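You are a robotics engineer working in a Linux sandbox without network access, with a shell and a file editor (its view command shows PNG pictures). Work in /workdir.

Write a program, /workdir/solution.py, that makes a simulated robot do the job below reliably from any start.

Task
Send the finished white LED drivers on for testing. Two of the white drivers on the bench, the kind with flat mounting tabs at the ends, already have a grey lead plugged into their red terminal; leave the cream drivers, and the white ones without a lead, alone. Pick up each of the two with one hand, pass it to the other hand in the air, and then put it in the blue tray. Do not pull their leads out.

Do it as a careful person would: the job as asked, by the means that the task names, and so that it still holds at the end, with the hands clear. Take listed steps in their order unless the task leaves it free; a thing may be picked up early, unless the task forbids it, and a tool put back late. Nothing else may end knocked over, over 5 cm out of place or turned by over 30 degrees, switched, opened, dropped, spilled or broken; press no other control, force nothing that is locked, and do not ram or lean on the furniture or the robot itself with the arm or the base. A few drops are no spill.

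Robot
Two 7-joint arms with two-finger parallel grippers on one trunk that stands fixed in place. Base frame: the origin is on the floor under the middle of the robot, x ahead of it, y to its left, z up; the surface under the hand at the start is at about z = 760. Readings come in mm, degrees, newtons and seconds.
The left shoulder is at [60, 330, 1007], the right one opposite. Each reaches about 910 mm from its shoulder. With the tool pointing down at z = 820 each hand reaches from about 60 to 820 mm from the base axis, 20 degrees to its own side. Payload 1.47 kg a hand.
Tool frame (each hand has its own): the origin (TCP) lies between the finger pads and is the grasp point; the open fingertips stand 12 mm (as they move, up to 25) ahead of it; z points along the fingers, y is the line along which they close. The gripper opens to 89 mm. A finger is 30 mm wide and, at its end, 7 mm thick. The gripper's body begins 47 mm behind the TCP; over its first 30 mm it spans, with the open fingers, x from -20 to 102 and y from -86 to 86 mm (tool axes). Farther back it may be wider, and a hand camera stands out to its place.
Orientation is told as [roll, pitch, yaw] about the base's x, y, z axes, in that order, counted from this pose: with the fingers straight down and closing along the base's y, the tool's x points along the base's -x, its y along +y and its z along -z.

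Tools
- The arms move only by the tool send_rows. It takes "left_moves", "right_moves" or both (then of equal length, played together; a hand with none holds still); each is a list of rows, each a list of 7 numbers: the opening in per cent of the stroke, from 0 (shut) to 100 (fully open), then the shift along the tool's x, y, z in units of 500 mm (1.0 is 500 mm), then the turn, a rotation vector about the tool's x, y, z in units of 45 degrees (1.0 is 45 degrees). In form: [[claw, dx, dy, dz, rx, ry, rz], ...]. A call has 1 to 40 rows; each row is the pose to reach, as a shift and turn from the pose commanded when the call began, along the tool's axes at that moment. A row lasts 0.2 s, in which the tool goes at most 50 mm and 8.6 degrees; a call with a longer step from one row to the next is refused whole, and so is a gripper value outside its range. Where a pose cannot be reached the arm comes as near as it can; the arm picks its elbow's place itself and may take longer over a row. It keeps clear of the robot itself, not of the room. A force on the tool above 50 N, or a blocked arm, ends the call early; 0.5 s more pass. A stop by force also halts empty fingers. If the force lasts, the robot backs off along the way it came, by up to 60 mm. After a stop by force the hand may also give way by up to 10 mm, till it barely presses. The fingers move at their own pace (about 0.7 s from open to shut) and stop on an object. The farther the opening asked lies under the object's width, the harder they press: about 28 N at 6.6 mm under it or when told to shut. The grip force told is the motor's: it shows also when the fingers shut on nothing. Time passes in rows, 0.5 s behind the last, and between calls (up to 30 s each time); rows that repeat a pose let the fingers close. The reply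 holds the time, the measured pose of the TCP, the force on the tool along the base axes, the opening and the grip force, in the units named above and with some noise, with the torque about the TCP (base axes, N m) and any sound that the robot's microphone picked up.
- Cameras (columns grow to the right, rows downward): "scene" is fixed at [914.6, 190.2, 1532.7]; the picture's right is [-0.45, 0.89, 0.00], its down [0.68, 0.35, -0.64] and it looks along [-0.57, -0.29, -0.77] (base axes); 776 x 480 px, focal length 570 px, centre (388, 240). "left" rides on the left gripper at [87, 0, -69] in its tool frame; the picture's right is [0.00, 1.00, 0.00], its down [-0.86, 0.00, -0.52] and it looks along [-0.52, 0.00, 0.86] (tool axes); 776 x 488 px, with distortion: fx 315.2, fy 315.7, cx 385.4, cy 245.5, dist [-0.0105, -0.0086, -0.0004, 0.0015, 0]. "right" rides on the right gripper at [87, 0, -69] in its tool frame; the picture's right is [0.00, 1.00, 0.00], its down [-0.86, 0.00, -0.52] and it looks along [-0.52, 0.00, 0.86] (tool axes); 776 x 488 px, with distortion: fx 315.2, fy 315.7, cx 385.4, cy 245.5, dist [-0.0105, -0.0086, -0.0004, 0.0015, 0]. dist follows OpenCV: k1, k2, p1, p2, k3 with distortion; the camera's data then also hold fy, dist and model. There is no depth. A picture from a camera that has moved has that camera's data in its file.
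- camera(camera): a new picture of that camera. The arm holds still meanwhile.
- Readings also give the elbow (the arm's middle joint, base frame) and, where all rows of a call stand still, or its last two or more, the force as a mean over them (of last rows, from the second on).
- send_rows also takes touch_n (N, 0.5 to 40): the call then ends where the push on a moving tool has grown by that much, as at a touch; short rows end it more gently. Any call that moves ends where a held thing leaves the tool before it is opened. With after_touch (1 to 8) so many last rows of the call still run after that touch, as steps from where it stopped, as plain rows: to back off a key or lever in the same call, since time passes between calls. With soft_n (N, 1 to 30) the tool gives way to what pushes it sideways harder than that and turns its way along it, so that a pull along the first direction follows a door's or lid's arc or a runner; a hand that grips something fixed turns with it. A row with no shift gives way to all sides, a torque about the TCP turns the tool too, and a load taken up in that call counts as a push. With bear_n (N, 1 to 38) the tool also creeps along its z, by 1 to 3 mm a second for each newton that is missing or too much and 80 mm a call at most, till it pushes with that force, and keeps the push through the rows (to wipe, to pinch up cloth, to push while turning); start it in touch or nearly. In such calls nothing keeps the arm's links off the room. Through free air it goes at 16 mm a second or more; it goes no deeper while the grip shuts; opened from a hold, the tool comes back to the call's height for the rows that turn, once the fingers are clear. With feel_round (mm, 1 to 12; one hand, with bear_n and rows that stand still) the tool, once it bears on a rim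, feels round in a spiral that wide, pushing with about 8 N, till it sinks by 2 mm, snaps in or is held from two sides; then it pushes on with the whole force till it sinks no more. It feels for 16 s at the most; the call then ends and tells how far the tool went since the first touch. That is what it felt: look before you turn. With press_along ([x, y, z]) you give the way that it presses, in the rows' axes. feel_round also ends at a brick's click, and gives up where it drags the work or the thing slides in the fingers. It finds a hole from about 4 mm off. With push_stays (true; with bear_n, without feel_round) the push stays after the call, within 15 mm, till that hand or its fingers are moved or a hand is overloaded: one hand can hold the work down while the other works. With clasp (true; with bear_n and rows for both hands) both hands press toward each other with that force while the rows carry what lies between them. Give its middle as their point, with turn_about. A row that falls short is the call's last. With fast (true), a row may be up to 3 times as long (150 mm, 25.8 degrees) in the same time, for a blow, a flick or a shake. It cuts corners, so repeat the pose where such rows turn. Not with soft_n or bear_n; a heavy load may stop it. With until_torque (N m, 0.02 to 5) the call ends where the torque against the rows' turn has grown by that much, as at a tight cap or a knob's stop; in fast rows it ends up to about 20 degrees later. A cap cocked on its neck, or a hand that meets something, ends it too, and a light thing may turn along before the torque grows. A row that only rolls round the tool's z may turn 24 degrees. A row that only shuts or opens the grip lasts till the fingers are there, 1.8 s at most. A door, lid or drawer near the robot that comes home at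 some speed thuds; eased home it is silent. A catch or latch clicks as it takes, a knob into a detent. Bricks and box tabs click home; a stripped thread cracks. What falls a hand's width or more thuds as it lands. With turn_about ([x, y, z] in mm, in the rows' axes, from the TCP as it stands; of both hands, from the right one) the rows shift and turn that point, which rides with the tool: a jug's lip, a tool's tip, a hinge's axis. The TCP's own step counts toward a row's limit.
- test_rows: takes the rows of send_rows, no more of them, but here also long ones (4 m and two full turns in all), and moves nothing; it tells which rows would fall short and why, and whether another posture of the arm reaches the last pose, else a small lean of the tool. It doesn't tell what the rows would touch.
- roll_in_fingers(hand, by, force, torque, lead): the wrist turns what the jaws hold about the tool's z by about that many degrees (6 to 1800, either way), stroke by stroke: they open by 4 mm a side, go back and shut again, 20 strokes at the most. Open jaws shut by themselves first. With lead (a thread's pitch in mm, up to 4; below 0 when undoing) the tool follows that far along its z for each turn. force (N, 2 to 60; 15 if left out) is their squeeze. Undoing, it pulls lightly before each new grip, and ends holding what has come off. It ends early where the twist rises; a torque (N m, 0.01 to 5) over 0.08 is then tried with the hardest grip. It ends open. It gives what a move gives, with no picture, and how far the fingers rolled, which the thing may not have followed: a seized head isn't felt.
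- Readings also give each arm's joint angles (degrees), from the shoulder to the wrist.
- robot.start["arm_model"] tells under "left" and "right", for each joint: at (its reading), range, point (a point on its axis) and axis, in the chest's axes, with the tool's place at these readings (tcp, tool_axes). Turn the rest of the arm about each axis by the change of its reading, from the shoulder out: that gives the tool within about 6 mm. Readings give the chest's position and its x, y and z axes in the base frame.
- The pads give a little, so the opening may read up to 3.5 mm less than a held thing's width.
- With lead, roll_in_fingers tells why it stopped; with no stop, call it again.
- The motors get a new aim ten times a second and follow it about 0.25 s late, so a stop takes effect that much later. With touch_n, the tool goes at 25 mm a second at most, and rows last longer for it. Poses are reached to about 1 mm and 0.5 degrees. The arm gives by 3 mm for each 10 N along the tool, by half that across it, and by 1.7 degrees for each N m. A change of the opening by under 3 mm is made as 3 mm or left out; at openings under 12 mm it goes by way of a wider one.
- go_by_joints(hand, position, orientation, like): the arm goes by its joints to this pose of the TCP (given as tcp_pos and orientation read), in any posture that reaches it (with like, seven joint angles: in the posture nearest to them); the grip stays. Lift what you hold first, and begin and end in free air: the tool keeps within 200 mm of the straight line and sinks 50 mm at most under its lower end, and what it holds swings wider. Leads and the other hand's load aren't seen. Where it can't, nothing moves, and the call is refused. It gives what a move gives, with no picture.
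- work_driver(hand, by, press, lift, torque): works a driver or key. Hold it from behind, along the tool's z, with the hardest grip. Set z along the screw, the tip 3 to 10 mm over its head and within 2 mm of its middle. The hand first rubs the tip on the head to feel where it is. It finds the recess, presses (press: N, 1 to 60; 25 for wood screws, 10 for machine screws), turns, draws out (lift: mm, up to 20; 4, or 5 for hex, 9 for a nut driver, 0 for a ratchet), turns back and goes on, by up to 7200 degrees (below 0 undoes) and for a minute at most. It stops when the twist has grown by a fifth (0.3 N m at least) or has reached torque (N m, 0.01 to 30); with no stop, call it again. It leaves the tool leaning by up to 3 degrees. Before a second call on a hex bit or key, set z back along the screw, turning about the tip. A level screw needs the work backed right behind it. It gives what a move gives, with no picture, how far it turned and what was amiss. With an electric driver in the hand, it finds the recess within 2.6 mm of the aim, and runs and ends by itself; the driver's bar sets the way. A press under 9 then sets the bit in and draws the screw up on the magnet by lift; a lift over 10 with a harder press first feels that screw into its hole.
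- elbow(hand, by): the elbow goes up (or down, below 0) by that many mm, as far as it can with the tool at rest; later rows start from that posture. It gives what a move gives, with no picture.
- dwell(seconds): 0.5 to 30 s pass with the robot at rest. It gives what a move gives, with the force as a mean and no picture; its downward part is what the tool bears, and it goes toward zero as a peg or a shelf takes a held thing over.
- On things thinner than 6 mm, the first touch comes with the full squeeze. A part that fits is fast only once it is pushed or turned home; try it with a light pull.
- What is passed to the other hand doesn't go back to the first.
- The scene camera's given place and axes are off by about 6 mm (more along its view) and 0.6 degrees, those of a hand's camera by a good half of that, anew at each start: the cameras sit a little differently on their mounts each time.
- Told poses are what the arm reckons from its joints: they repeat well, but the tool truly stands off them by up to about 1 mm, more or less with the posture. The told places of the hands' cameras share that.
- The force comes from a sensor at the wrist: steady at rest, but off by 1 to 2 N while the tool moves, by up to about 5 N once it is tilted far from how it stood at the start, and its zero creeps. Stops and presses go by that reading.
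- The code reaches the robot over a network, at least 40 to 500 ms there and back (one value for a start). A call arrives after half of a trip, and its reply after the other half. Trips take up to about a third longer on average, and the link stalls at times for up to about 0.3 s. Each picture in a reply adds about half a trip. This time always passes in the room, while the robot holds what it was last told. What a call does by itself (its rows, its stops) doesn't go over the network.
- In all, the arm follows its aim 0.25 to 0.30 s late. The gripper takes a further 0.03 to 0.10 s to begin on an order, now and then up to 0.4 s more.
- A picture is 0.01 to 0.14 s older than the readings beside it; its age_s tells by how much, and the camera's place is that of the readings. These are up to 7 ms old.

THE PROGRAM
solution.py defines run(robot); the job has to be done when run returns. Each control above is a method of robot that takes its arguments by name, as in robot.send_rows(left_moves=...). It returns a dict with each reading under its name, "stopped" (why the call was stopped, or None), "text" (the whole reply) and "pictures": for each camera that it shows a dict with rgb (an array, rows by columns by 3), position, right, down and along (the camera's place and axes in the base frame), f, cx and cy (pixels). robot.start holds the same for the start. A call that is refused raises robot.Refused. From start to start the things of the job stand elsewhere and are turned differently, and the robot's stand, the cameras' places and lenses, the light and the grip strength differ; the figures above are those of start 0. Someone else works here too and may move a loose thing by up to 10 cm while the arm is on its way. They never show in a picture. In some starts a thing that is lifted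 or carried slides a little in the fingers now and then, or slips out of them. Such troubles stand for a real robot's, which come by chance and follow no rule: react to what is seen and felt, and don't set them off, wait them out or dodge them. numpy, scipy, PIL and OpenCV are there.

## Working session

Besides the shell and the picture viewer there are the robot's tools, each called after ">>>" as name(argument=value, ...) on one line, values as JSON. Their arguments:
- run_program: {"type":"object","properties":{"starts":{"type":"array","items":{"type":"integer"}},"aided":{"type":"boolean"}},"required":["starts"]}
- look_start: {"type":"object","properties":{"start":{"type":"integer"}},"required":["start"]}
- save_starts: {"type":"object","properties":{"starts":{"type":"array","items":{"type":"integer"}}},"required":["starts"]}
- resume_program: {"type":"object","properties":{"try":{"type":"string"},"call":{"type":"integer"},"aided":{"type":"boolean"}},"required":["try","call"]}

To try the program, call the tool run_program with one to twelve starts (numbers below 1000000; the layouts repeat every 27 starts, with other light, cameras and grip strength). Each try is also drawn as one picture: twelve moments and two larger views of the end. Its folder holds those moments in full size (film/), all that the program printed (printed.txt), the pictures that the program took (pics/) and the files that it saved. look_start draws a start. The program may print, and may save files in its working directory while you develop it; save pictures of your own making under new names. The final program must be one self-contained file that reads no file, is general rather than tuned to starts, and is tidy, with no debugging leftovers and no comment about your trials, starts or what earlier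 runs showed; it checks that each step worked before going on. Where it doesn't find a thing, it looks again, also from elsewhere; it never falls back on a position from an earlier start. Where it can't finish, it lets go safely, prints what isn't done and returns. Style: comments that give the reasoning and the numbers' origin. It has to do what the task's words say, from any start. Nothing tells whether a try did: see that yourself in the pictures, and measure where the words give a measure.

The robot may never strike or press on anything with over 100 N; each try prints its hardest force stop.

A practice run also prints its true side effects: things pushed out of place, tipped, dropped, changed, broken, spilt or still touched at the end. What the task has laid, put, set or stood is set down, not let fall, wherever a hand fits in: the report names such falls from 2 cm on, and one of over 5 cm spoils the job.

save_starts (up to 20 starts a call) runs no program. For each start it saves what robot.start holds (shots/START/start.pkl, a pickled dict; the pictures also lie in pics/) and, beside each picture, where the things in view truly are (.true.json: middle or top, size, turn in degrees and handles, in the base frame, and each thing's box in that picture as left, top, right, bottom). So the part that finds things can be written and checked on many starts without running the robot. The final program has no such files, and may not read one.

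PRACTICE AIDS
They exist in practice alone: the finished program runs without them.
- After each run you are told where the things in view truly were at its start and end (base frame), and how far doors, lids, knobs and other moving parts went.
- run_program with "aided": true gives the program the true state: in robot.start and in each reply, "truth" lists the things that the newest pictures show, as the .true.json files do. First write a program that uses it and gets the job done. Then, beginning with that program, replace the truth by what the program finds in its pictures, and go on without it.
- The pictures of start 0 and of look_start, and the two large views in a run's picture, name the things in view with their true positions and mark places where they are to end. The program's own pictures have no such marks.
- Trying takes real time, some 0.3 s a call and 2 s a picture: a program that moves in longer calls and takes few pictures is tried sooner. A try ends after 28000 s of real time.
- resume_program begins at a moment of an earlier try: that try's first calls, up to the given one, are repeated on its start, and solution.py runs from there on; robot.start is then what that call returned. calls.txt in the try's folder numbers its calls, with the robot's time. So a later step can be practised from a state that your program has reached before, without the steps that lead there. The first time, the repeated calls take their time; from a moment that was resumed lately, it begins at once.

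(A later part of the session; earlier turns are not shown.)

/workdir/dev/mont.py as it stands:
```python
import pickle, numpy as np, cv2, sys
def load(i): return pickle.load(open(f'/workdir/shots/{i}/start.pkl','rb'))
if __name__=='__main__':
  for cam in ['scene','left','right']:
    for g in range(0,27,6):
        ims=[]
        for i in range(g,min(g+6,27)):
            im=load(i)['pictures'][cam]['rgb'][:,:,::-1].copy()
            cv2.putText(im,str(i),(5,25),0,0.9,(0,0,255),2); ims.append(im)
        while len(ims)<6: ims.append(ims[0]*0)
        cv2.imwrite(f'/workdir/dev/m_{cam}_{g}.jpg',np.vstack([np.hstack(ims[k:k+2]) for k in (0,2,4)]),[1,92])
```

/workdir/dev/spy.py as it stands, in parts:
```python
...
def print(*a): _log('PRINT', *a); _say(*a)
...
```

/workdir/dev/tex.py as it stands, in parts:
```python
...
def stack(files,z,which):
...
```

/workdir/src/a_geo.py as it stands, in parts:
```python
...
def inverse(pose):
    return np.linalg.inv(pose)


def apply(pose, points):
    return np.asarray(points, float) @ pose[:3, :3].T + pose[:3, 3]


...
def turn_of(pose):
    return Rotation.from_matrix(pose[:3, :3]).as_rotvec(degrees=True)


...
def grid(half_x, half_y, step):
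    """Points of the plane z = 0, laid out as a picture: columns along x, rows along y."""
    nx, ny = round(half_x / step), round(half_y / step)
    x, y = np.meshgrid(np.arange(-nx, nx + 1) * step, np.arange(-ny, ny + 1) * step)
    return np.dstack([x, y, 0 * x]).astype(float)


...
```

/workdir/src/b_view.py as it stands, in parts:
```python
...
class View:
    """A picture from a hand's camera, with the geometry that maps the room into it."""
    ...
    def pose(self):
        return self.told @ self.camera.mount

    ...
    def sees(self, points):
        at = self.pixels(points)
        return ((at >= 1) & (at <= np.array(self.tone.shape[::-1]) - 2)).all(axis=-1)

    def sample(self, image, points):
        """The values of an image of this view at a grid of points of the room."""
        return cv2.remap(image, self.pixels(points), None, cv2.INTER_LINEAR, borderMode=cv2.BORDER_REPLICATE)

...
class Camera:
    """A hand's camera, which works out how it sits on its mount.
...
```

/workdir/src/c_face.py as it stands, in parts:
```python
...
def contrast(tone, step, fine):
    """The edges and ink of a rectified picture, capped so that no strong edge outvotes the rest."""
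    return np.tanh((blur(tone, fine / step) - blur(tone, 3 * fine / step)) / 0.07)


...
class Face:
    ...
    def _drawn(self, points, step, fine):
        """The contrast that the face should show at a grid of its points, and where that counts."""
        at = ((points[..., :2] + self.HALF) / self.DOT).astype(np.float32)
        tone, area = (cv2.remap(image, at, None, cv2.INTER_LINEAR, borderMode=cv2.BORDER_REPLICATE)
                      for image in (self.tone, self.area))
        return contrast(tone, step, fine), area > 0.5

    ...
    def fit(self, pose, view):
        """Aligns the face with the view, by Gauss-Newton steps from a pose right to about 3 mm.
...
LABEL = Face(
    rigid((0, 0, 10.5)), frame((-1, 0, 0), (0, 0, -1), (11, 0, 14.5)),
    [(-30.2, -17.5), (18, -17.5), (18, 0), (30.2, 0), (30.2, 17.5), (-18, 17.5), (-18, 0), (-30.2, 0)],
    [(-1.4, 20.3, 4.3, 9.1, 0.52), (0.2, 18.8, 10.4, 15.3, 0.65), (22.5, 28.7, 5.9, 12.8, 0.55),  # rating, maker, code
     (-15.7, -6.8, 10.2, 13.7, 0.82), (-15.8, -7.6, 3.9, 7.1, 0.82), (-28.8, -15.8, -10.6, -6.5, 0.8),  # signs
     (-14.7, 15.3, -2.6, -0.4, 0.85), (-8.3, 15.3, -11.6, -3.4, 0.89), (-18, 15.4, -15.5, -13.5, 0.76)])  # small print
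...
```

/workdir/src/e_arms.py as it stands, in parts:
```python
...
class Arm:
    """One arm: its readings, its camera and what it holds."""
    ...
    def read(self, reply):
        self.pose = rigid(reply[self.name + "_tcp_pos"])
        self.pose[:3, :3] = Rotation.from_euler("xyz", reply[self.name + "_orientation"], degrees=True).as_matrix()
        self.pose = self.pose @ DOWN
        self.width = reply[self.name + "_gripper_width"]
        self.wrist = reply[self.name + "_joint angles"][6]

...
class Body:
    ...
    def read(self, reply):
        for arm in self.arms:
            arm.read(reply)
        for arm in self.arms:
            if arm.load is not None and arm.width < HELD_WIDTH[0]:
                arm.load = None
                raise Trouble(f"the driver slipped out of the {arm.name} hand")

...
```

```bash
cd /workdir; wc -l src/*; cut -c1-215 runs/011_start3/log.txt | sed 's/deliver>//' | head -125
```

```text
   75 src/a_geo.py
  125 src/b_view.py
  107 src/c_face.py
  144 src/d_find.py
  136 src/e_arms.py
  325 src/f_job.py
  912 total
#1 pic 00_l find_all>sweeps>survey
#2 pic 01_r find_all>sweeps>survey
#3 t=2.3 send find_all>sweeps>survey l[520.5, 200.6, 980.0][0.0, 0.0, 0.0] w88.8 J[34, 1, -19, 113, 0, 65, -164] r[520.6, -200.5, 980.4][0.0, 0.0, -0.0] w88.8 J[54, 1, -38, 113, 1, 65, -165] 
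#4 pic 02_l find_all>sweeps>survey
#5 pic 03_r find_all>sweeps>survey
#6 t=6.0 send find_all>sweeps>survey l[519.5, 199.0, 979.6][0.0, -0.0, 90.0] w88.8 J[33, 1, -18, 113, 0, 65, -74] r[519.7, -199.8, 979.3][-0.0, -0.0, -90.0] w88.8 J[52, 1, -36, 113, 0, 65, -75] 
#7 pic 04_l find_all>sweeps>survey
#8 pic 05_r find_all>sweeps>survey
#9 t=9.7 send find_all>sweeps>survey l[519.3, 200.3, 980.0][-0.0, 0.0, 180.0] w88.8 J[32, 1, -17, 113, 0, 65, 15] r[519.9, -199.8, 980.1][-0.0, -0.0, -180.0] w88.8 J[50, 1, -34, 113, 1, 65, 14] 
#10 pic 06_l find_all>sweeps>survey
#11 pic 07_r find_all>sweeps>survey
     tray ([496.6, -221.8], np.float64(67.4))
     seen LABEL [453.3, 128.0, 770.6] hd 133 tilt 3 m 0.91 lead 0.11 err [-1.7, 1.0, 0.6]
     seen LABEL [532.3, 223.2, 765.9] hd 58 tilt 3 m 0.9 lead 0.06 err [0.3, 1.2, -4.1]
     seen LABEL [452.2, 128.3, 768.3] hd 133 tilt 3 m 0.9 lead 0.08 err [-2.8, 1.3, -1.7]
     seen LABEL [530.5, 225.0, 765.1] hd 57 tilt 3 m 0.9 lead 0.07 err [-1.5, 3.0, -4.9]
     seen LABEL [529.4, 222.4, 768.9] hd 58 tilt 6 m 0.9 lead 0.13 err [-2.6, 0.4, -1.1]
     seen LABEL [453.5, 128.3, 771.2] hd 133 tilt 2 m 0.83 lead 0.07 err [-1.5, 1.3, 1.2]
     seen LABEL [784.6, -339.0, 783.3] hd -174 tilt 3 m 0.74 lead 0.0 err [329.6, -466.0, 13.3]
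#12 t=24.2 send pick>park r[399.8, -399.8, 999.0][-0.0, 0.0, -180.0] w88.8 J[34, -33, -38, 135, -20, 73, 7] 
#13 t=26.4 send pick>close_in l[446.3, 135.6, 950.4][0.0, 0.0, 134.0] w44.8 J[38, -6, -11, 126, -1, 59, -18] 
#14 t=27.6 send pick>close_in l[445.1, 136.5, 895.3][0.0, 0.0, 133.0] w44.8 J[37, -2, -11, 131, 0, 50, -20] 
#15 t=29.0 send pick>close_in l[445.0, 136.6, 894.8][-0.0, 0.0, 134.0] w44.8 J[37, -2, -10, 131, 0, 50, -19] 
#16 pic 08_l pick>close_in>look_again
     seen LABEL [452.4, 128.9, 768.0] hd 133 tilt 4 m 0.91 lead 0.12 err [-2.6, 1.9, -2.0]
#17 t=32.8 send pick>close_in l[445.4, 137.6, 825.3][-0.0, -0.0, 133.0] w44.8 J[37, 6, -10, 135, 1, 38, -21] 
#18 pic 09_l pick>close_in>look_again
     seen LABEL [452.6, 128.0, 769.0] hd 133 tilt 3 m 0.87 lead 0.17 err [-2.4, 1.0, -1.0]
#19 t=34.1 send pick l[445.4, 136.1, 814.7][-0.0, -0.0, 133.0] w44.8 J[36, 7, -10, 136, 1, 36, -21] 
#20 t=36.0 send pick l[445.8, 135.1, 790.9][0.0, 0.0, 133.0] w44.8 J[36, 11, -9, 136, 3, 32, -23] stopped in row 2 (left hand): the force on the tool changed by as much as was asked; the c
#21 t=37.0 send pick l[445.6, 135.3, 793.2][0.0, 0.0, 133.0] w44.8 J[36, 10, -9, 136, 3, 33, -23] 
#22 t=38.4 send pick>grip l[445.6, 135.3, 793.1][0.0, 0.0, 133.0] w35.5 J[36, 10, -9, 136, 3, 33, -23] 
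#23 t=40.8 send pick l[421.6, 161.5, 793.3][0.0, 0.0, 133.0] w35.5 J[35, 5, -10, 143, 2, 31, -24] 
#24 t=42.2 send pick>grip l[420.8, 162.1, 793.4][0.0, 0.0, 133.0] w44.8 J[35, 5, -10, 143, 2, 31, -23] 
#25 t=43.6 send pick l[421.4, 162.5, 893.8][0.0, 0.0, 133.0] w44.8 J[34, -8, -9, 138, -1, 49, -21] 
#26 pic 10_l pick>look_again
     seen LABEL [427.3, 153.8, 767.5] hd 133 tilt 4 m 0.92 lead 0.1 err [-2.7, 0.8, -2.5]
#27 t=44.9 send pick>close_in l[420.7, 161.5, 894.9][0.0, 0.0, 133.0] w44.8 J[34, -8, -9, 138, -1, 49, -20] 
#28 pic 11_l pick>close_in>look_again
     seen LABEL [427.4, 153.7, 768.0] hd 133 tilt 3 m 0.91 lead 0.11 err [-2.6, 0.7, -2.0]
#29 t=48.8 send pick>close_in l[420.7, 161.3, 825.2][-0.0, -0.0, 133.0] w44.8 J[34, 0, -9, 142, 0, 37, -21] 
#30 pic 12_l pick>close_in>look_again
     seen LABEL [428.0, 153.2, 768.8] hd 133 tilt 3 m 0.87 lead 0.14 err [-2.0, 0.2, -1.2]
#31 t=50.0 send pick l[421.5, 162.1, 814.8][-0.0, -0.0, 133.0] w44.8 J[34, 2, -9, 142, 0, 35, -22] 
#32 t=52.0 send pick l[420.4, 161.4, 784.8][-0.0, -0.0, 133.0] w44.8 J[34, 6, -8, 143, 1, 29, -23] 
#33 t=53.9 send pick>grip l[420.4, 161.4, 785.5][-0.0, -0.0, 133.0] w35.5 J[34, 6, -8, 143, 1, 29, -23] 
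#34 t=55.7 send pick>rise l[420.6, 160.9, 949.9][-0.0, -0.0, 133.0] w35.5 J[33, -12, -7, 133, -2, 59, -20] 
#35 t=57.9 send hand_over l[479.8, 30.4, 980.1][0.0, 0.0, 180.0] w35.5 J[36, 8, 0, 104, 0, 66, 35] r[480.3, -280.4, 980.5][0.0, 0.0, -180.0] w54.8 J[44, -11, -35, 124, -7, 64, 12] 
#36 t=61.2 send hand_over l[480.1, -30.4, 979.7][90.0, 0.0, -180.0] w35.5 J[23, 15, -7, 128, 105, 81, -55] r[512.8, -130.7, 980.2][-90.0, -0.0, 180.0] w54.8 J[36, 26, -48, 124, 94, 110, -53] 
#37 pic 13_l hand_over>feel_load
     seen LABEL [492.7, -44.9, 981.0] hd -177 tilt 93 m 0.63 lead 0.0 err [-0.3, 1.1, 1.0]
     seen LABEL [493.9, -45.7, 981.2] hd -168 tilt 92 m 0.57 lead 0.0 err [0.9, 0.3, 1.2]
#38 t=62.8 send hand_over r[513.7, -89.3, 979.7][-90.0, 0.0, -180.0] w54.8 J[39, 25, -45, 124, 98, 105, -52] 
#39 t=64.8 send hand_over r[513.6, -59.5, 979.5][-90.0, 0.0, -180.0] w54.8 J[42, 24, -42, 124, 101, 102, -51] 
#40 t=66.4 send hand_over>grip r[513.6, -59.5, 979.9][-90.0, 0.0, -180.0] w36.5 J[42, 24, -42, 124, 101, 102, -51] 
#41 t=67.8 send hand_over>grip l[480.2, -30.5, 980.2][90.0, 0.0, -180.0] w54.8 J[23, 15, -7, 128, 105, 81, -55] 
#42 t=69.2 send hand_over l[479.3, 69.3, 980.2][90.0, 0.0, -179.0] w54.8 J[15, 13, -13, 132, 93, 91, -55] 
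#43 t=72.5 send hand_over l[451.2, 219.9, 999.2][0.0, -0.0, 180.0] w54.8 J[13, -13, 2, 125, 1, 67, 14] r[480.0, -150.5, 980.1][-0.0, 0.0, -180.0] w36.5 J[59, -3, -36, 118, -2, 64, 24] 
#44 t=74.1 send place r[497.1, -221.9, 950.2][-0.0, -0.0, 158.0] w36.5 J[53, -3, -39, 122, -2, 59, 38] 
#45 pic 14_r place
     tray ([496.9, -222.1], np.float64(67.6))
#46 t=76.0 send place r[526.8, -186.0, 847.4][0.0, 0.0, 157.0] w36.5 J[55, 16, -40, 122, 14, 45, 29] 
#47 pic 15_r place
     tray ([497.1, -223.0], np.float64(67.6))
#48 t=77.3 send place>set_down r[526.7, -185.2, 804.2][-0.0, -0.0, 157.0] w36.5 J[52, 21, -36, 123, 20, 40, 25] 
#49 t=79.0 send place>set_down r[526.7, -185.0, 788.4][-0.0, 0.0, 157.0] w36.5 J[51, 23, -34, 123, 21, 38, 24] stopped in row 1 (right hand): the force on the tool changed by as much as was asked; the 
#50 t=80.3 send place>set_down>grip r[526.9, -185.1, 788.3][-0.0, 0.0, 158.0] w44.8 J[51, 23, -34, 123, 21, 38, 24] 
#51 t=81.9 send place>set_down r[526.6, -185.5, 909.0][-0.0, 0.0, 158.0] w44.8 J[56, 8, -40, 118, 7, 54, 34] 
#52 pic 16_r place>look_again
     seen PLATE [509.1, -178.3, 777.3] hd 158 tilt 1 m 0.92 lead 0.33 err [1.1, -1.3, 3.3]
PRINT True
#53 t=83.4 send pick>park>rise r[526.2, -185.4, 950.0][-0.0, 0.0, 158.0] w44.8 J[56, 5, -40, 115, 4, 60, 36] 
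#54 t=86.0 send pick>park r[399.7, -399.4, 1000.0][0.0, 0.0, 180.0] w44.8 J[43, -37, -44, 134, -26, 76, 12] 
#55 t=90.2 send pick>close_in l[536.5, 232.4, 949.5][0.0, 0.0, 58.0] w44.8 J[14, 4, -3, 114, 0, 61, -110] 
#56 t=91.3 send pick>close_in l[536.0, 231.8, 895.2][-0.0, 0.0, 58.0] w44.8 J[14, 7, -3, 120, 0, 52, -110] 
#57 t=92.3 send pick>close_in l[536.4, 232.6, 895.3][-0.0, 0.0, 58.0] w44.8 J[14, 7, -3, 120, 0, 52, -110] 
#58 pic 17_l pick>close_in>look_again
     seen LABEL [531.5, 223.9, 766.5] hd 57 tilt 2 m 0.91 lead 0.14 err [-0.5, 1.9, -3.5]
#59 t=96.2 send pick>close_in l[537.0, 232.9, 824.5][0.0, 0.0, 57.0] w44.8 J[14, 15, -2, 123, 0, 42, -112] 
#60 pic 18_l pick>close_in>look_again
     seen LABEL [530.6, 223.1, 769.4] hd 57 tilt 2 m 0.85 lead 0.16 err [-1.4, 1.1, -0.6]
#61 t=97.6 send pick l[536.5, 232.5, 815.5][-0.0, -0.0, 57.0] w44.8 J[14, 15, -2, 124, 0, 39, -111] 
#62 t=99.6 send pick l[537.0, 231.8, 785.2][0.0, 0.0, 57.0] w44.8 J[13, 19, -2, 124, 1, 35, -112] 
#63 t=101.5 send pick>grip l[537.3, 231.6, 785.9][-0.0, 0.0, 57.0] w35.5 J[13, 19, -2, 124, 1, 35, -112] 
#64 t=103.3 send pick>rise l[537.9, 232.4, 949.9][-0.0, 0.0, 57.0] w35.5 J[12, 4, -1, 114, 0, 60, -111] 
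#65 t=107.5 send hand_over l[518.1, 65.0, 978.5][0.0, -0.0, 180.0] w35.5 J[28, 11, 1, 101, 0, 68, 29] r[517.0, -244.6, 979.7][0.0, 0.0, 180.0] w54.8 J[60, -2, -49, 116, -1, 65, 12] 
#66 t=110.9 send hand_over l[516.5, 5.1, 980.2][90.0, 0.0, -180.0] w35.5 J[11, 19, 0, 123, 98, 83, -53] r[550.2, -94.8, 981.3][-90.0, 0.0, -180.0] w54.8 J[32, 29, -39, 117, 99, 106, -49] 
#67 pic 19_l hand_over>feel_load
     seen LABEL [527.3, -10.3, 981.3] hd -180 tilt 93 m 0.68 lead 0.04 err [-0.7, 0.7, 1.3]
#68 t=112.5 send hand_over r[549.8, -54.6, 980.5][-90.0, 0.0, -180.0] w54.8 J[37, 29, -38, 117, 103, 102, -49] 
#69 t=114.5 send hand_over r[549.7, -25.4, 980.2][-90.0, 0.0, -180.0] w54.8 J[39, 29, -36, 116, 105, 99, -48] 
#70 t=116.4 send hand_over>grip r[549.6, -25.4, 980.6][-90.0, 0.0, -180.0] w36.5 J[39, 28, -36, 116, 105, 99, -48] 
#71 t=117.8 send hand_over>grip l[517.1, 5.0, 980.6][90.0, 0.0, -180.0] w54.8 J[11, 19, 0, 122, 98, 83, -52] 
#72 t=119.2 send hand_over l[516.8, 105.4, 981.2][90.0, 0.0, -180.0] w54.8 J[3, 18, -6, 124, 88, 93, -53] 
#73 t=122.6 send hand_over l[487.3, 254.9, 999.0][0.0, 0.0, 180.0] w54.8 J[8, -8, 1, 120, 0, 67, 9] r[517.3, -115.2, 980.1][0.0, 0.0, 180.0] w36.5 J[75, 10, -53, 107, 8, 67, 18] 
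#74 t=125.6 send place r[506.0, -173.6, 963.5][0.0, 0.0, -94.0] w36.5 J[65, 1, -46, 116, 1, 62, -67] 
#75 t=128.4 send place r[497.0, -221.8, 949.6][0.0, 0.0, -23.0] w36.5 J[61, -4, -47, 123, -3, 59, -141] 
#76 pic 20_r place
     tray ([496.5, -222.1], np.float64(67.3))
#77 t=130.2 send place r[466.0, -259.5, 848.6][-0.0, -0.0, -23.0] w36.5 J[58, 0, -48, 138, -1, 41, -146] 
#78 pic 21_r place
     tray ([497.6, -220.7], np.float64(67.2))
#79 t=131.6 send place>set_down r[466.4, -257.2, 804.4][-0.0, -0.0, -23.0] w36.5 J[56, 8, -45, 140, 10, 34, -154] 
#80 t=133.2 send place>set_down r[466.7, -257.7, 789.0][-0.0, -0.0, -23.0] w36.5 J[54, 11, -43, 140, 14, 32, -157] stopped in row 1 (right hand): the force on the tool changed by as much as was asked; the 
#81 t=134.6 send place>set_down>grip r[466.8, -257.8, 789.0][-0.0, -0.0, -23.0] w44.8 J[54, 11, -43, 140, 14, 32, -157] 
#82 t=136.2 send place>set_down r[466.5, -258.1, 908.8][-0.0, -0.0, -23.0] w44.8 J[56, -9, -44, 134, -8, 52, -140] 
#83 pic 22_r place>look_again
     seen PLATE [483.6, -265.5, 778.3] hd -23 tilt 3 m 0.9 lead 0.24 err [-2.4, 0.5, 4.3]
PRINT True
#84 t=137.7 send park>rise r[466.6, -258.2, 950.5][-0.0, -0.0, -23.0] w44.8 J[55, -13, -42, 130, -10, 60, -138] 
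#85 t=142.7 send park r[400.1, -400.9, 999.2][-0.0, 0.0, 180.0] w44.8 J[16, -27, -24, 135, -11, 70, 0] 
END cpu 16
```

View /workdir/runs/011_start3/film.png

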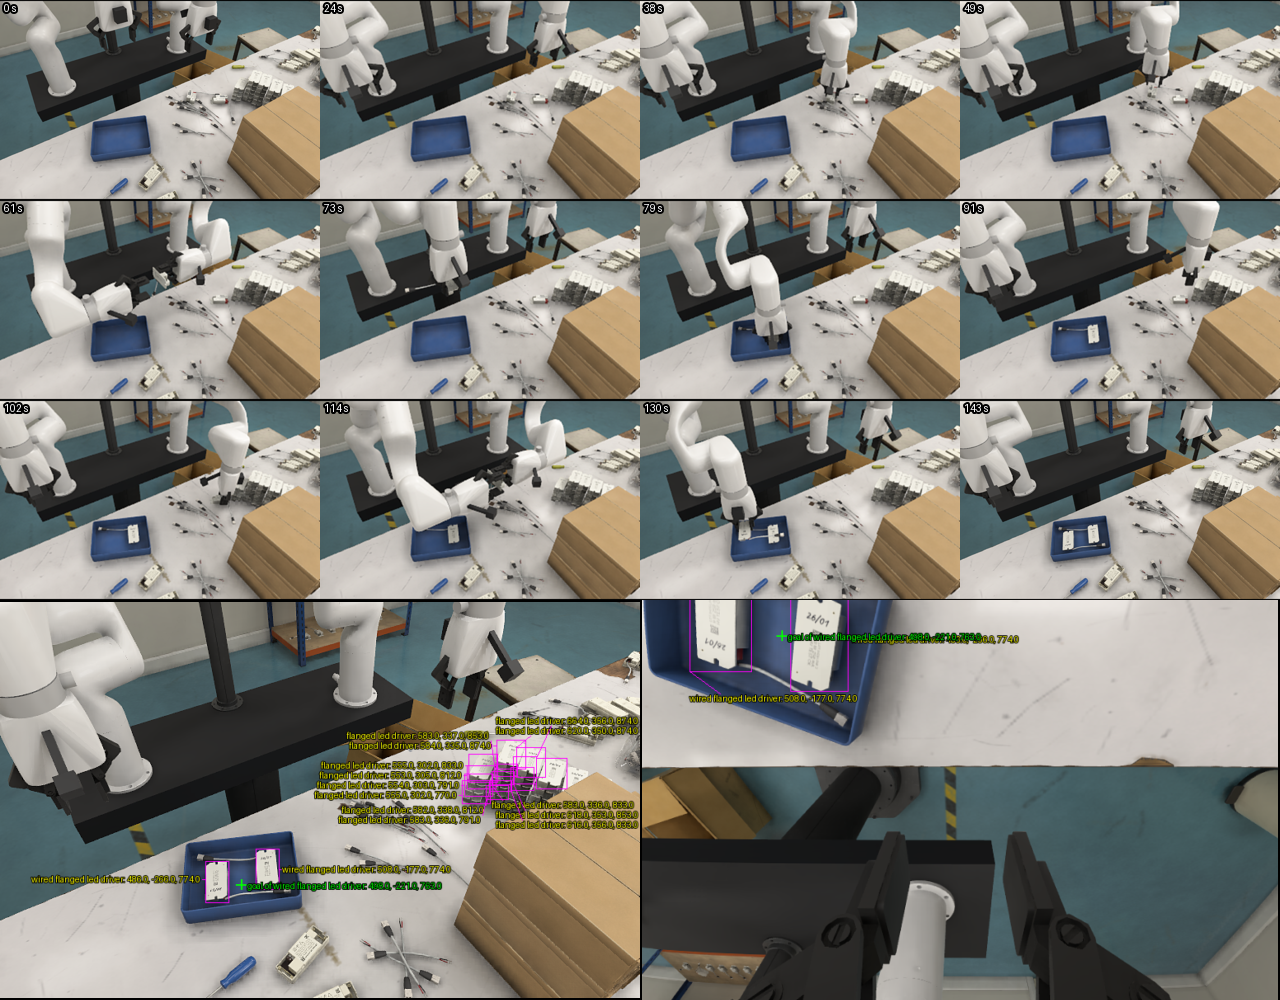

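```bash
cd /workdir; cat > dev/lib.py <<'E'
import sys,pickle,glob,time
for f in sorted(glob.glob('/workdir/src/[a-z]_*.py')): exec(open(f).read())
np.set_printoptions(suppress=True,linewidth=200)
def L(f):
    r=pickle.load(open(f,'rb')); c=Camera(); c.mount=r.get('mount',np.eye(4)); h=list(r['pictures'])[0]; r['view']=View(r['pictures'][h],c); r['hand']=h
    a=Arm(h,1 if h=='left' else -1); a.read(r['state']); r['arm']=a; return r
def truth(r): return [t for t in r['truth'] if t['name']=='wired flanged led driver']
def bgr(v): return v.rgb[:,:,::-1].astype(np.uint8).copy()
def sheet(ims,cols,out='/workdir/dev/t.jpg'):
    ims=list(ims)
    while len(ims)%cols: ims.append(ims[0]*0)
    cv2.imwrite(out,np.vstack([np.hstack(ims[k:k+cols]) for k in range(0,len(ims),cols)]),[1,88])
E
cat > dev/carton.py <<'E'
exec(open('/workdir/dev/lib.py').read())
from mont import load
# all start views in the bench's own frame (driver 1 at 505,127), features triangulated between starts
import json
vs=[]
for st in range(27):
    t=[t for h in ('scene','left') for t in json.load(open(f'/workdir/shots/{st}/pics/000_{h}.true.json'))['things'] if t['name']=='wired flanged led driver' and t['yaw']<0][0]
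    for h in ('left',):
        p=dict(load(st)['pictures'][h]); p['position']=np.array(p['position'])+[505-t['centre'][0],127-t['centre'][1],0]; vs.append(View(p,Camera()))
    p=dict(load(st)['pictures']['scene']); p['position']=np.array(p['position'])+[505-t['centre'][0],127-t['centre'][1],0]; vs.append(View(p,Camera()))
# brown occupancy: space carving
g=np.stack(np.meshgrid(np.arange(650,1000,5.),np.arange(-150,500,5.),indexing='ij'),-1)
for z in (780,820,860,900,940,980,1020,1060):
    P=np.dstack([g,np.full(g.shape[:2],z)]); n=0; b=0
    for v in vs:
        c=v.sample(v.rgb,P); ok=v.sees(P)&(c.mean(2)>40); br=(c[...,0]>1.35*c[...,2])
        n=n+ok; b=b+(ok&br)
    m=(b>0.88*n)&(n>8)
    if m.any(): print(z,'x from',g[m][:,0].min(),'y',g[m][:,1].min(),g[m][:,1].max(),m.sum(), 'front', [(y,g[:,j,0][m[:,j]].min()) for j,y in enumerate(g[0,:,1]) if j%14==0 and m[:,j].any()])
    else: print(z,'none')
E
cd dev; python3 carton.py | sed 's/np.float64//g'
```

```text
780 x from 800.0 y 30.0 495.0 2268 front [((60.0), (820.0)), ((130.0), (815.0)), ((200.0), (810.0)), ((270.0), (810.0)), ((340.0), (890.0)), ((480.0), (915.0))]
820 x from 790.0 y 35.0 490.0 2281 front [((60.0), (815.0)), ((130.0), (810.0)), ((200.0), (800.0)), ((270.0), (795.0)), ((340.0), (865.0)), ((480.0), (915.0))]
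860 x from 790.0 y 30.0 400.0 1921 front [((60.0), (810.0)), ((130.0), (800.0)), ((200.0), (810.0)), ((270.0), (815.0))]
900 x from 810.0 y -10.0 305.0 1387 front [((-10.0), (985.0)), ((60.0), (815.0)), ((130.0), (810.0)), ((200.0), (810.0)), ((270.0), (840.0))]
940 x from 805.0 y 0.0 295.0 1171 front [((60.0), (810.0)), ((130.0), (810.0)), ((200.0), (805.0)), ((270.0), (815.0))]
980 x from 815.0 y 30.0 290.0 1278 front [((60.0), (815.0)), ((130.0), (815.0)), ((200.0), (825.0)), ((270.0), (870.0))]
1020 x from 835.0 y 15.0 235.0 748 front [((60.0), (940.0)), ((130.0), (835.0)), ((200.0), (850.0))]
1060 x from 855.0 y -10.0 190.0 262 front [((-10.0), (920.0)), ((60.0), (955.0)), ((130.0), (885.0))]
```

```bash
cd /workdir; cat > dev/hand_v.py <<'E'
exec(open('/workdir/dev/lib.py').read())
ims=[]
for f in ['runs/011_start3/13_l.pkl','runs/011_start3/19_l.pkl','runs/009_start7/03_show.pkl','runs/007_start5/04_show.pkl']:
    r=L(f); v=r['view']; P=r['arm'].pose@inverse(LABEL.grip)@LABEL.place
    q,m=LABEL.fit(P,v); g=grid(38,25,.72); a=contrast(v.sample(v.tone,apply(q,g)),.72,.9); w,ar=LABEL._drawn(g,.72,.9)
    up=lambda x: cv2.resize(x,None,fx=3.6,fy=3.6)[::-1]
    ims+=[up(v.sample(v.rgb,apply(q,g))[:,:,::-1].astype(np.uint8)),up(cv2.cvtColor((a*127+128).astype(np.uint8),8)),up(cv2.cvtColor((w*ar*127+128).astype(np.uint8),8))]
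    d=inverse(P)@q; print(m,d[:3,3].round(1),turn_of(d).round(1))
sheet(ims,3)
E
python3 dev/hand_v.py
```

```text
0.6246530413627625 [-1.1  0.7 -0.1] [ 2.8  2.3 -0.1]
0.6855963468551636 [ 0.1  0.5 -0.9] [ 3.1 -0.1  0. ]
0.297283798456192 [ 4.9  1.4 -3.5] [-3.1 -3.2 -0. ]
0.23523974418640137 [-0.3 -0.3  1.4] [-3.4  1.9 -0.5]
```

View /workdir/dev/t.jpg

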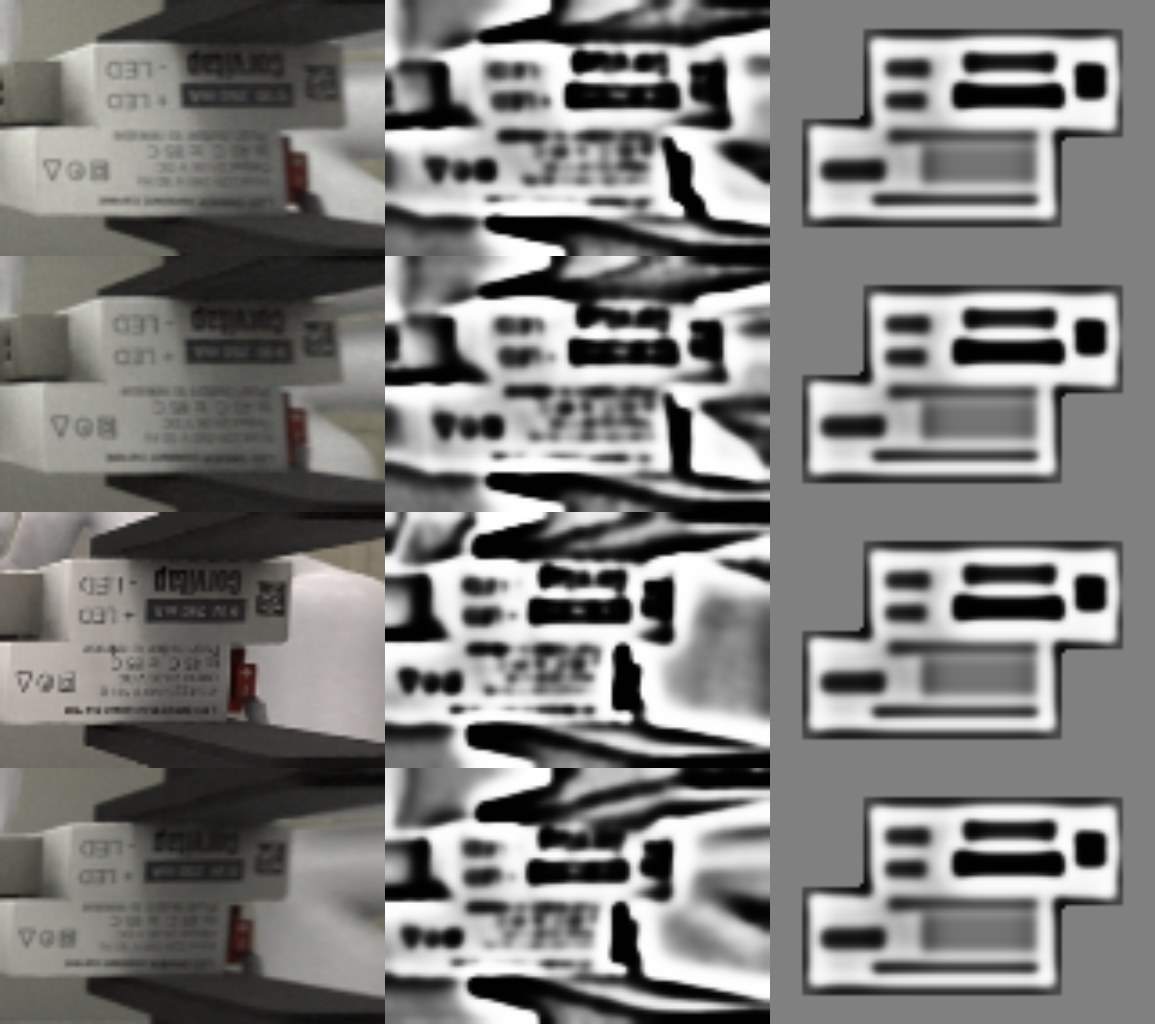

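```bash
cd /workdir; ls; cat build.sh; wc -l src/*.py; cat src/a_geo.py src/b_view.py
```

```text
build.sh
dev
pics
runs
shots
solution.py
src
start0
#!/bin/bash
# ./build.sh [dev files appended...]
cd /workdir; cat src/[a-z]_*.py "$@" > solution.py; python3 -c "import ast;ast.parse(open('/workdir/solution.py').read())" && wc -l solution.py
   75 src/a_geo.py
  125 src/b_view.py
  107 src/c_face.py
  144 src/d_find.py
  136 src/e_arms.py
  325 src/f_job.py
  912 total
import itertools

import cv2
import numpy as np
from scipy.optimize import least_squares, minimize
from scipy.spatial.transform import Rotation

BENCH = 760.0  # height of the bench top, from the robot's description

# ------------------------------------------------------------------ geometry
# Poses are 4 x 4 matrices in the base frame; lengths are mm and angles degrees.


def rigid(shift=(0, 0, 0), turn=(0, 0, 0)):
    """The pose with this origin and this rotation vector."""
    pose = np.eye(4)
    pose[:3, :3] = Rotation.from_rotvec(turn, degrees=True).as_matrix()
    pose[:3, 3] = shift
    return pose


def frame(x, z, origin=(0, 0, 0)):
    """The pose with these x and z axes and this origin."""
    pose = np.eye(4)
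    pose[:3] = np.column_stack([x, np.cross(z, x), z, origin])
    return pose


def level(x, y, z, heading=0.0):
    """The pose at x, y, z whose z axis points up and whose x axis has this heading."""
    return rigid((x, y, z), (0, 0, heading))


def inverse(pose):
    return np.linalg.inv(pose)


def apply(pose, points):
    return np.asarray(points, float) @ pose[:3, :3].T + pose[:3, 3]


def unit(vectors):
    return vectors / (np.linalg.norm(vectors, axis=-1, keepdims=True) + 1e-12)


def turn_of(pose):
    return Rotation.from_matrix(pose[:3, :3]).as_rotvec(degrees=True)


def heading_of(pose):
    return np.degrees(np.arctan2(pose[1, 0], pose[0, 0]))


def apart(a, b):
    """The distance and the angle between two poses."""
    step = inverse(a) @ b
    return np.linalg.norm(step[:3, 3]), np.linalg.norm(turn_of(step))


def box(xs, ys, zs):
    """The corners of a box."""
    return np.array(list(itertools.product(xs, ys, zs)), float)


def grid(half_x, half_y, step):
    """Points of the plane z = 0, laid out as a picture: columns along x, rows along y."""
    nx, ny = round(half_x / step), round(half_y / step)
    x, y = np.meshgrid(np.arange(-nx, nx + 1) * step, np.arange(-ny, ny + 1) * step)
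    return np.dstack([x, y, 0 * x]).astype(float)


def blur(image, sigma):
    return cv2.GaussianBlur(image, (0, 0), sigma)


# ------------------------------------------------------------------ cameras


class View:
    """A picture from a hand's camera, with the geometry that maps the room into it."""

    def __init__(self, picture, camera):
        self.camera = camera
        self.rgb = np.asarray(picture["rgb"], np.float32)
        # On a log scale a contrast does not depend on the light; the 10 tames grain in the dark.
        self.tone = np.log(blur(self.rgb.mean(axis=2), 0.6) + 10)
        self.told = np.eye(4)
        self.told[:3] = np.column_stack([picture[k] for k in ("right", "down", "along", "position")])
        self.focal = np.array([picture["f"], picture.get("fy", picture["f"])], float)
        self.centre = np.array([picture["cx"], picture["cy"]], float)
        self.lens = picture.get("dist", [0] * 5)

    @property
    def pose(self):
        return self.told @ self.camera.mount

    def pixels(self, points):
        """Where points of the room fall in the picture; far outside it for those not in sight."""
        seen = apply(inverse(self.pose), points)
        depth = np.maximum(seen[..., 2], 1e-3)
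        x, y = seen[..., 0] / depth, seen[..., 1] / depth
        r2 = x * x + y * y
        k1, k2, p1, p2, k3 = self.lens
        radial = 1 + r2 * (k1 + r2 * (k2 + r2 * k3))
        bent = np.stack([x * radial + 2 * p1 * x * y + p2 * (r2 + 2 * x * x),
                         y * radial + 2 * p2 * x * y + p1 * (r2 + 2 * y * y)], axis=-1)
        # The lens polynomial folds back beyond the picture's corners, which lie at r2 = 2.2.
        return np.where(r2[..., None] < 3, bent * self.focal + self.centre, -1e3).astype(np.float32)

    def sees(self, points):
        at = self.pixels(points)
        return ((at >= 1) & (at <= np.array(self.tone.shape[::-1]) - 2)).all(axis=-1)

    def sample(self, image, points):
        """The values of an image of this view at a grid of points of the room."""
        return cv2.remap(image, self.pixels(points), None, cv2.INTER_LINEAR, borderMode=cv2.BORDER_REPLICATE)

    def ground(self, height, step):
        """A grid on the level plane at this height, over the part that this view shows well."""
        eye, along = self.pose[:3, 3], self.pose[:3, 2]
        rise = eye[2] - height
        middle = eye + 0.35 * rise * along  # the fingers hide most of what lies farther out
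        return apply(level(middle[0], middle[1], height), grid(1.2 * rise, 1.2 * rise, step))


class Camera:
    """A hand's camera, which works out how it sits on its mount.

    Its told place is off by up to 8 mm at the bench, twice the room that the open jaws have
    beside a driver. Marks seen from several poses of the hand show that error: the lines of
    sight to one mark meet only once the mount is right.
    """

    SPREAD = np.array([3.0, 3.0, 3.0, 0.3, 0.3, 0.3])  # of the mount, from the robot's description

    def __init__(self):
        self.mount = np.eye(4)
        self.pairs = []  # told poses of two views, and the lines of sight to the marks in both

    def calibrate(self, views):
        """Refines the mount from views taken with the tool upright. Tells whether that worked."""
        marks = [self._marks(view) for view in views]
        for (a, spots_a, looks_a), (b, spots_b, looks_b) in itertools.combinations(marks, 2):
            # A mark 20 mm over the bench moves by up to 35 mm from one top view to another.
            near = np.linalg.norm(spots_a[:, None] - spots_b[None], axis=2) < 35
            if not near.any():
                continue
            best = cv2.BFMatcher().knnMatch(looks_a, looks_b, 2, near.astype(np.uint8))
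            sure = [m[0] for m in best if len(m) == 2 and m[0].distance < min(250, 0.65 * m[1].distance)]
            if sure:
                self.pairs.append((a.told, apply(inverse(a.pose), spots_a[[m.queryIdx for m in sure]]),
                                   b.told, apply(inverse(b.pose), spots_b[[m.trainIdx for m in sure]])))
        if sum(len(pair[1]) for pair in self.pairs) < 40:
            return False

        def misfit(error):  # marks are found to about half a pixel
            return np.concatenate([self._cross(rigid(error[:3], error[3:]))[0] / 0.5, error / self.SPREAD])

        error = np.zeros(6)
        for scale in (8.0, 1.5):  # lenient at first, then hard on false matches
            error = least_squares(misfit, error, loss="cauchy", f_scale=scale, x_scale=self.SPREAD).x
        self.mount = rigid(error[:3], error[3:])

        # Upright views cannot tell how high the camera sits, but the bench can: its stains and
        # scratches are the lowest fifth or so of all marks.
        miss, heights = self._cross(self.mount)
        heights = heights[(abs(miss) < 1) & (abs(heights - BENCH - 10) < 25)]
        if len(heights) < 25:
            return False
        too_high = np.percentile(heights, 12) - BENCH
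        self.mount[:3, 3] -= too_high * views[-1].told[2, :3]
        return True

    @staticmethod
    def _marks(view):
        """SIFT marks of the top view: there a mark looks the same from every side."""
        ground = view.ground(BENCH + 5, 1.0)
        top = view.sample(view.tone, ground)
        top = np.clip(128 + 250 * (top - blur(top, 12)), 0, 255).astype(np.uint8)
        sift = cv2.SIFT_create(2500, contrastThreshold=0.02)
        found = sift.detect(top, cv2.erode(view.sees(ground).astype(np.uint8), np.ones((11, 11))))
        found = {mark.pt: mark for mark in found if mark.size < 12}
        for mark in found.values():
            mark.angle = 0
        found, looks = sift.compute(top, list(found.values()))
        return view, ground[0, 0] + np.reshape([(*mark.pt, 0) for mark in found], (-1, 3)), looks

    def _cross(self, mount):
        """By how many pixels the paired lines of sight miss each other, and at what height."""
        miss, heights = [], []
        for told_a, rays_a, told_b, rays_b in self.pairs:
            a, b = told_a @ mount, told_b @ mount
            u, v, base = unit(rays_a @ a[:3, :3].T), unit(rays_b @ b[:3, :3].T), b[:3, 3] - a[:3, 3]
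            across = np.cross(u, v)
            miss.append(315 * (unit(np.cross(base, u)) * v).sum(axis=1))  # focal length 315 px
            reach = (np.cross(base, v) * across).sum(axis=1) / ((across ** 2).sum(axis=1) + 1e-12)
            heights.append(a[2, 3] + reach * u[:, 2])
        return np.concatenate(miss), np.concatenate(heights)
```

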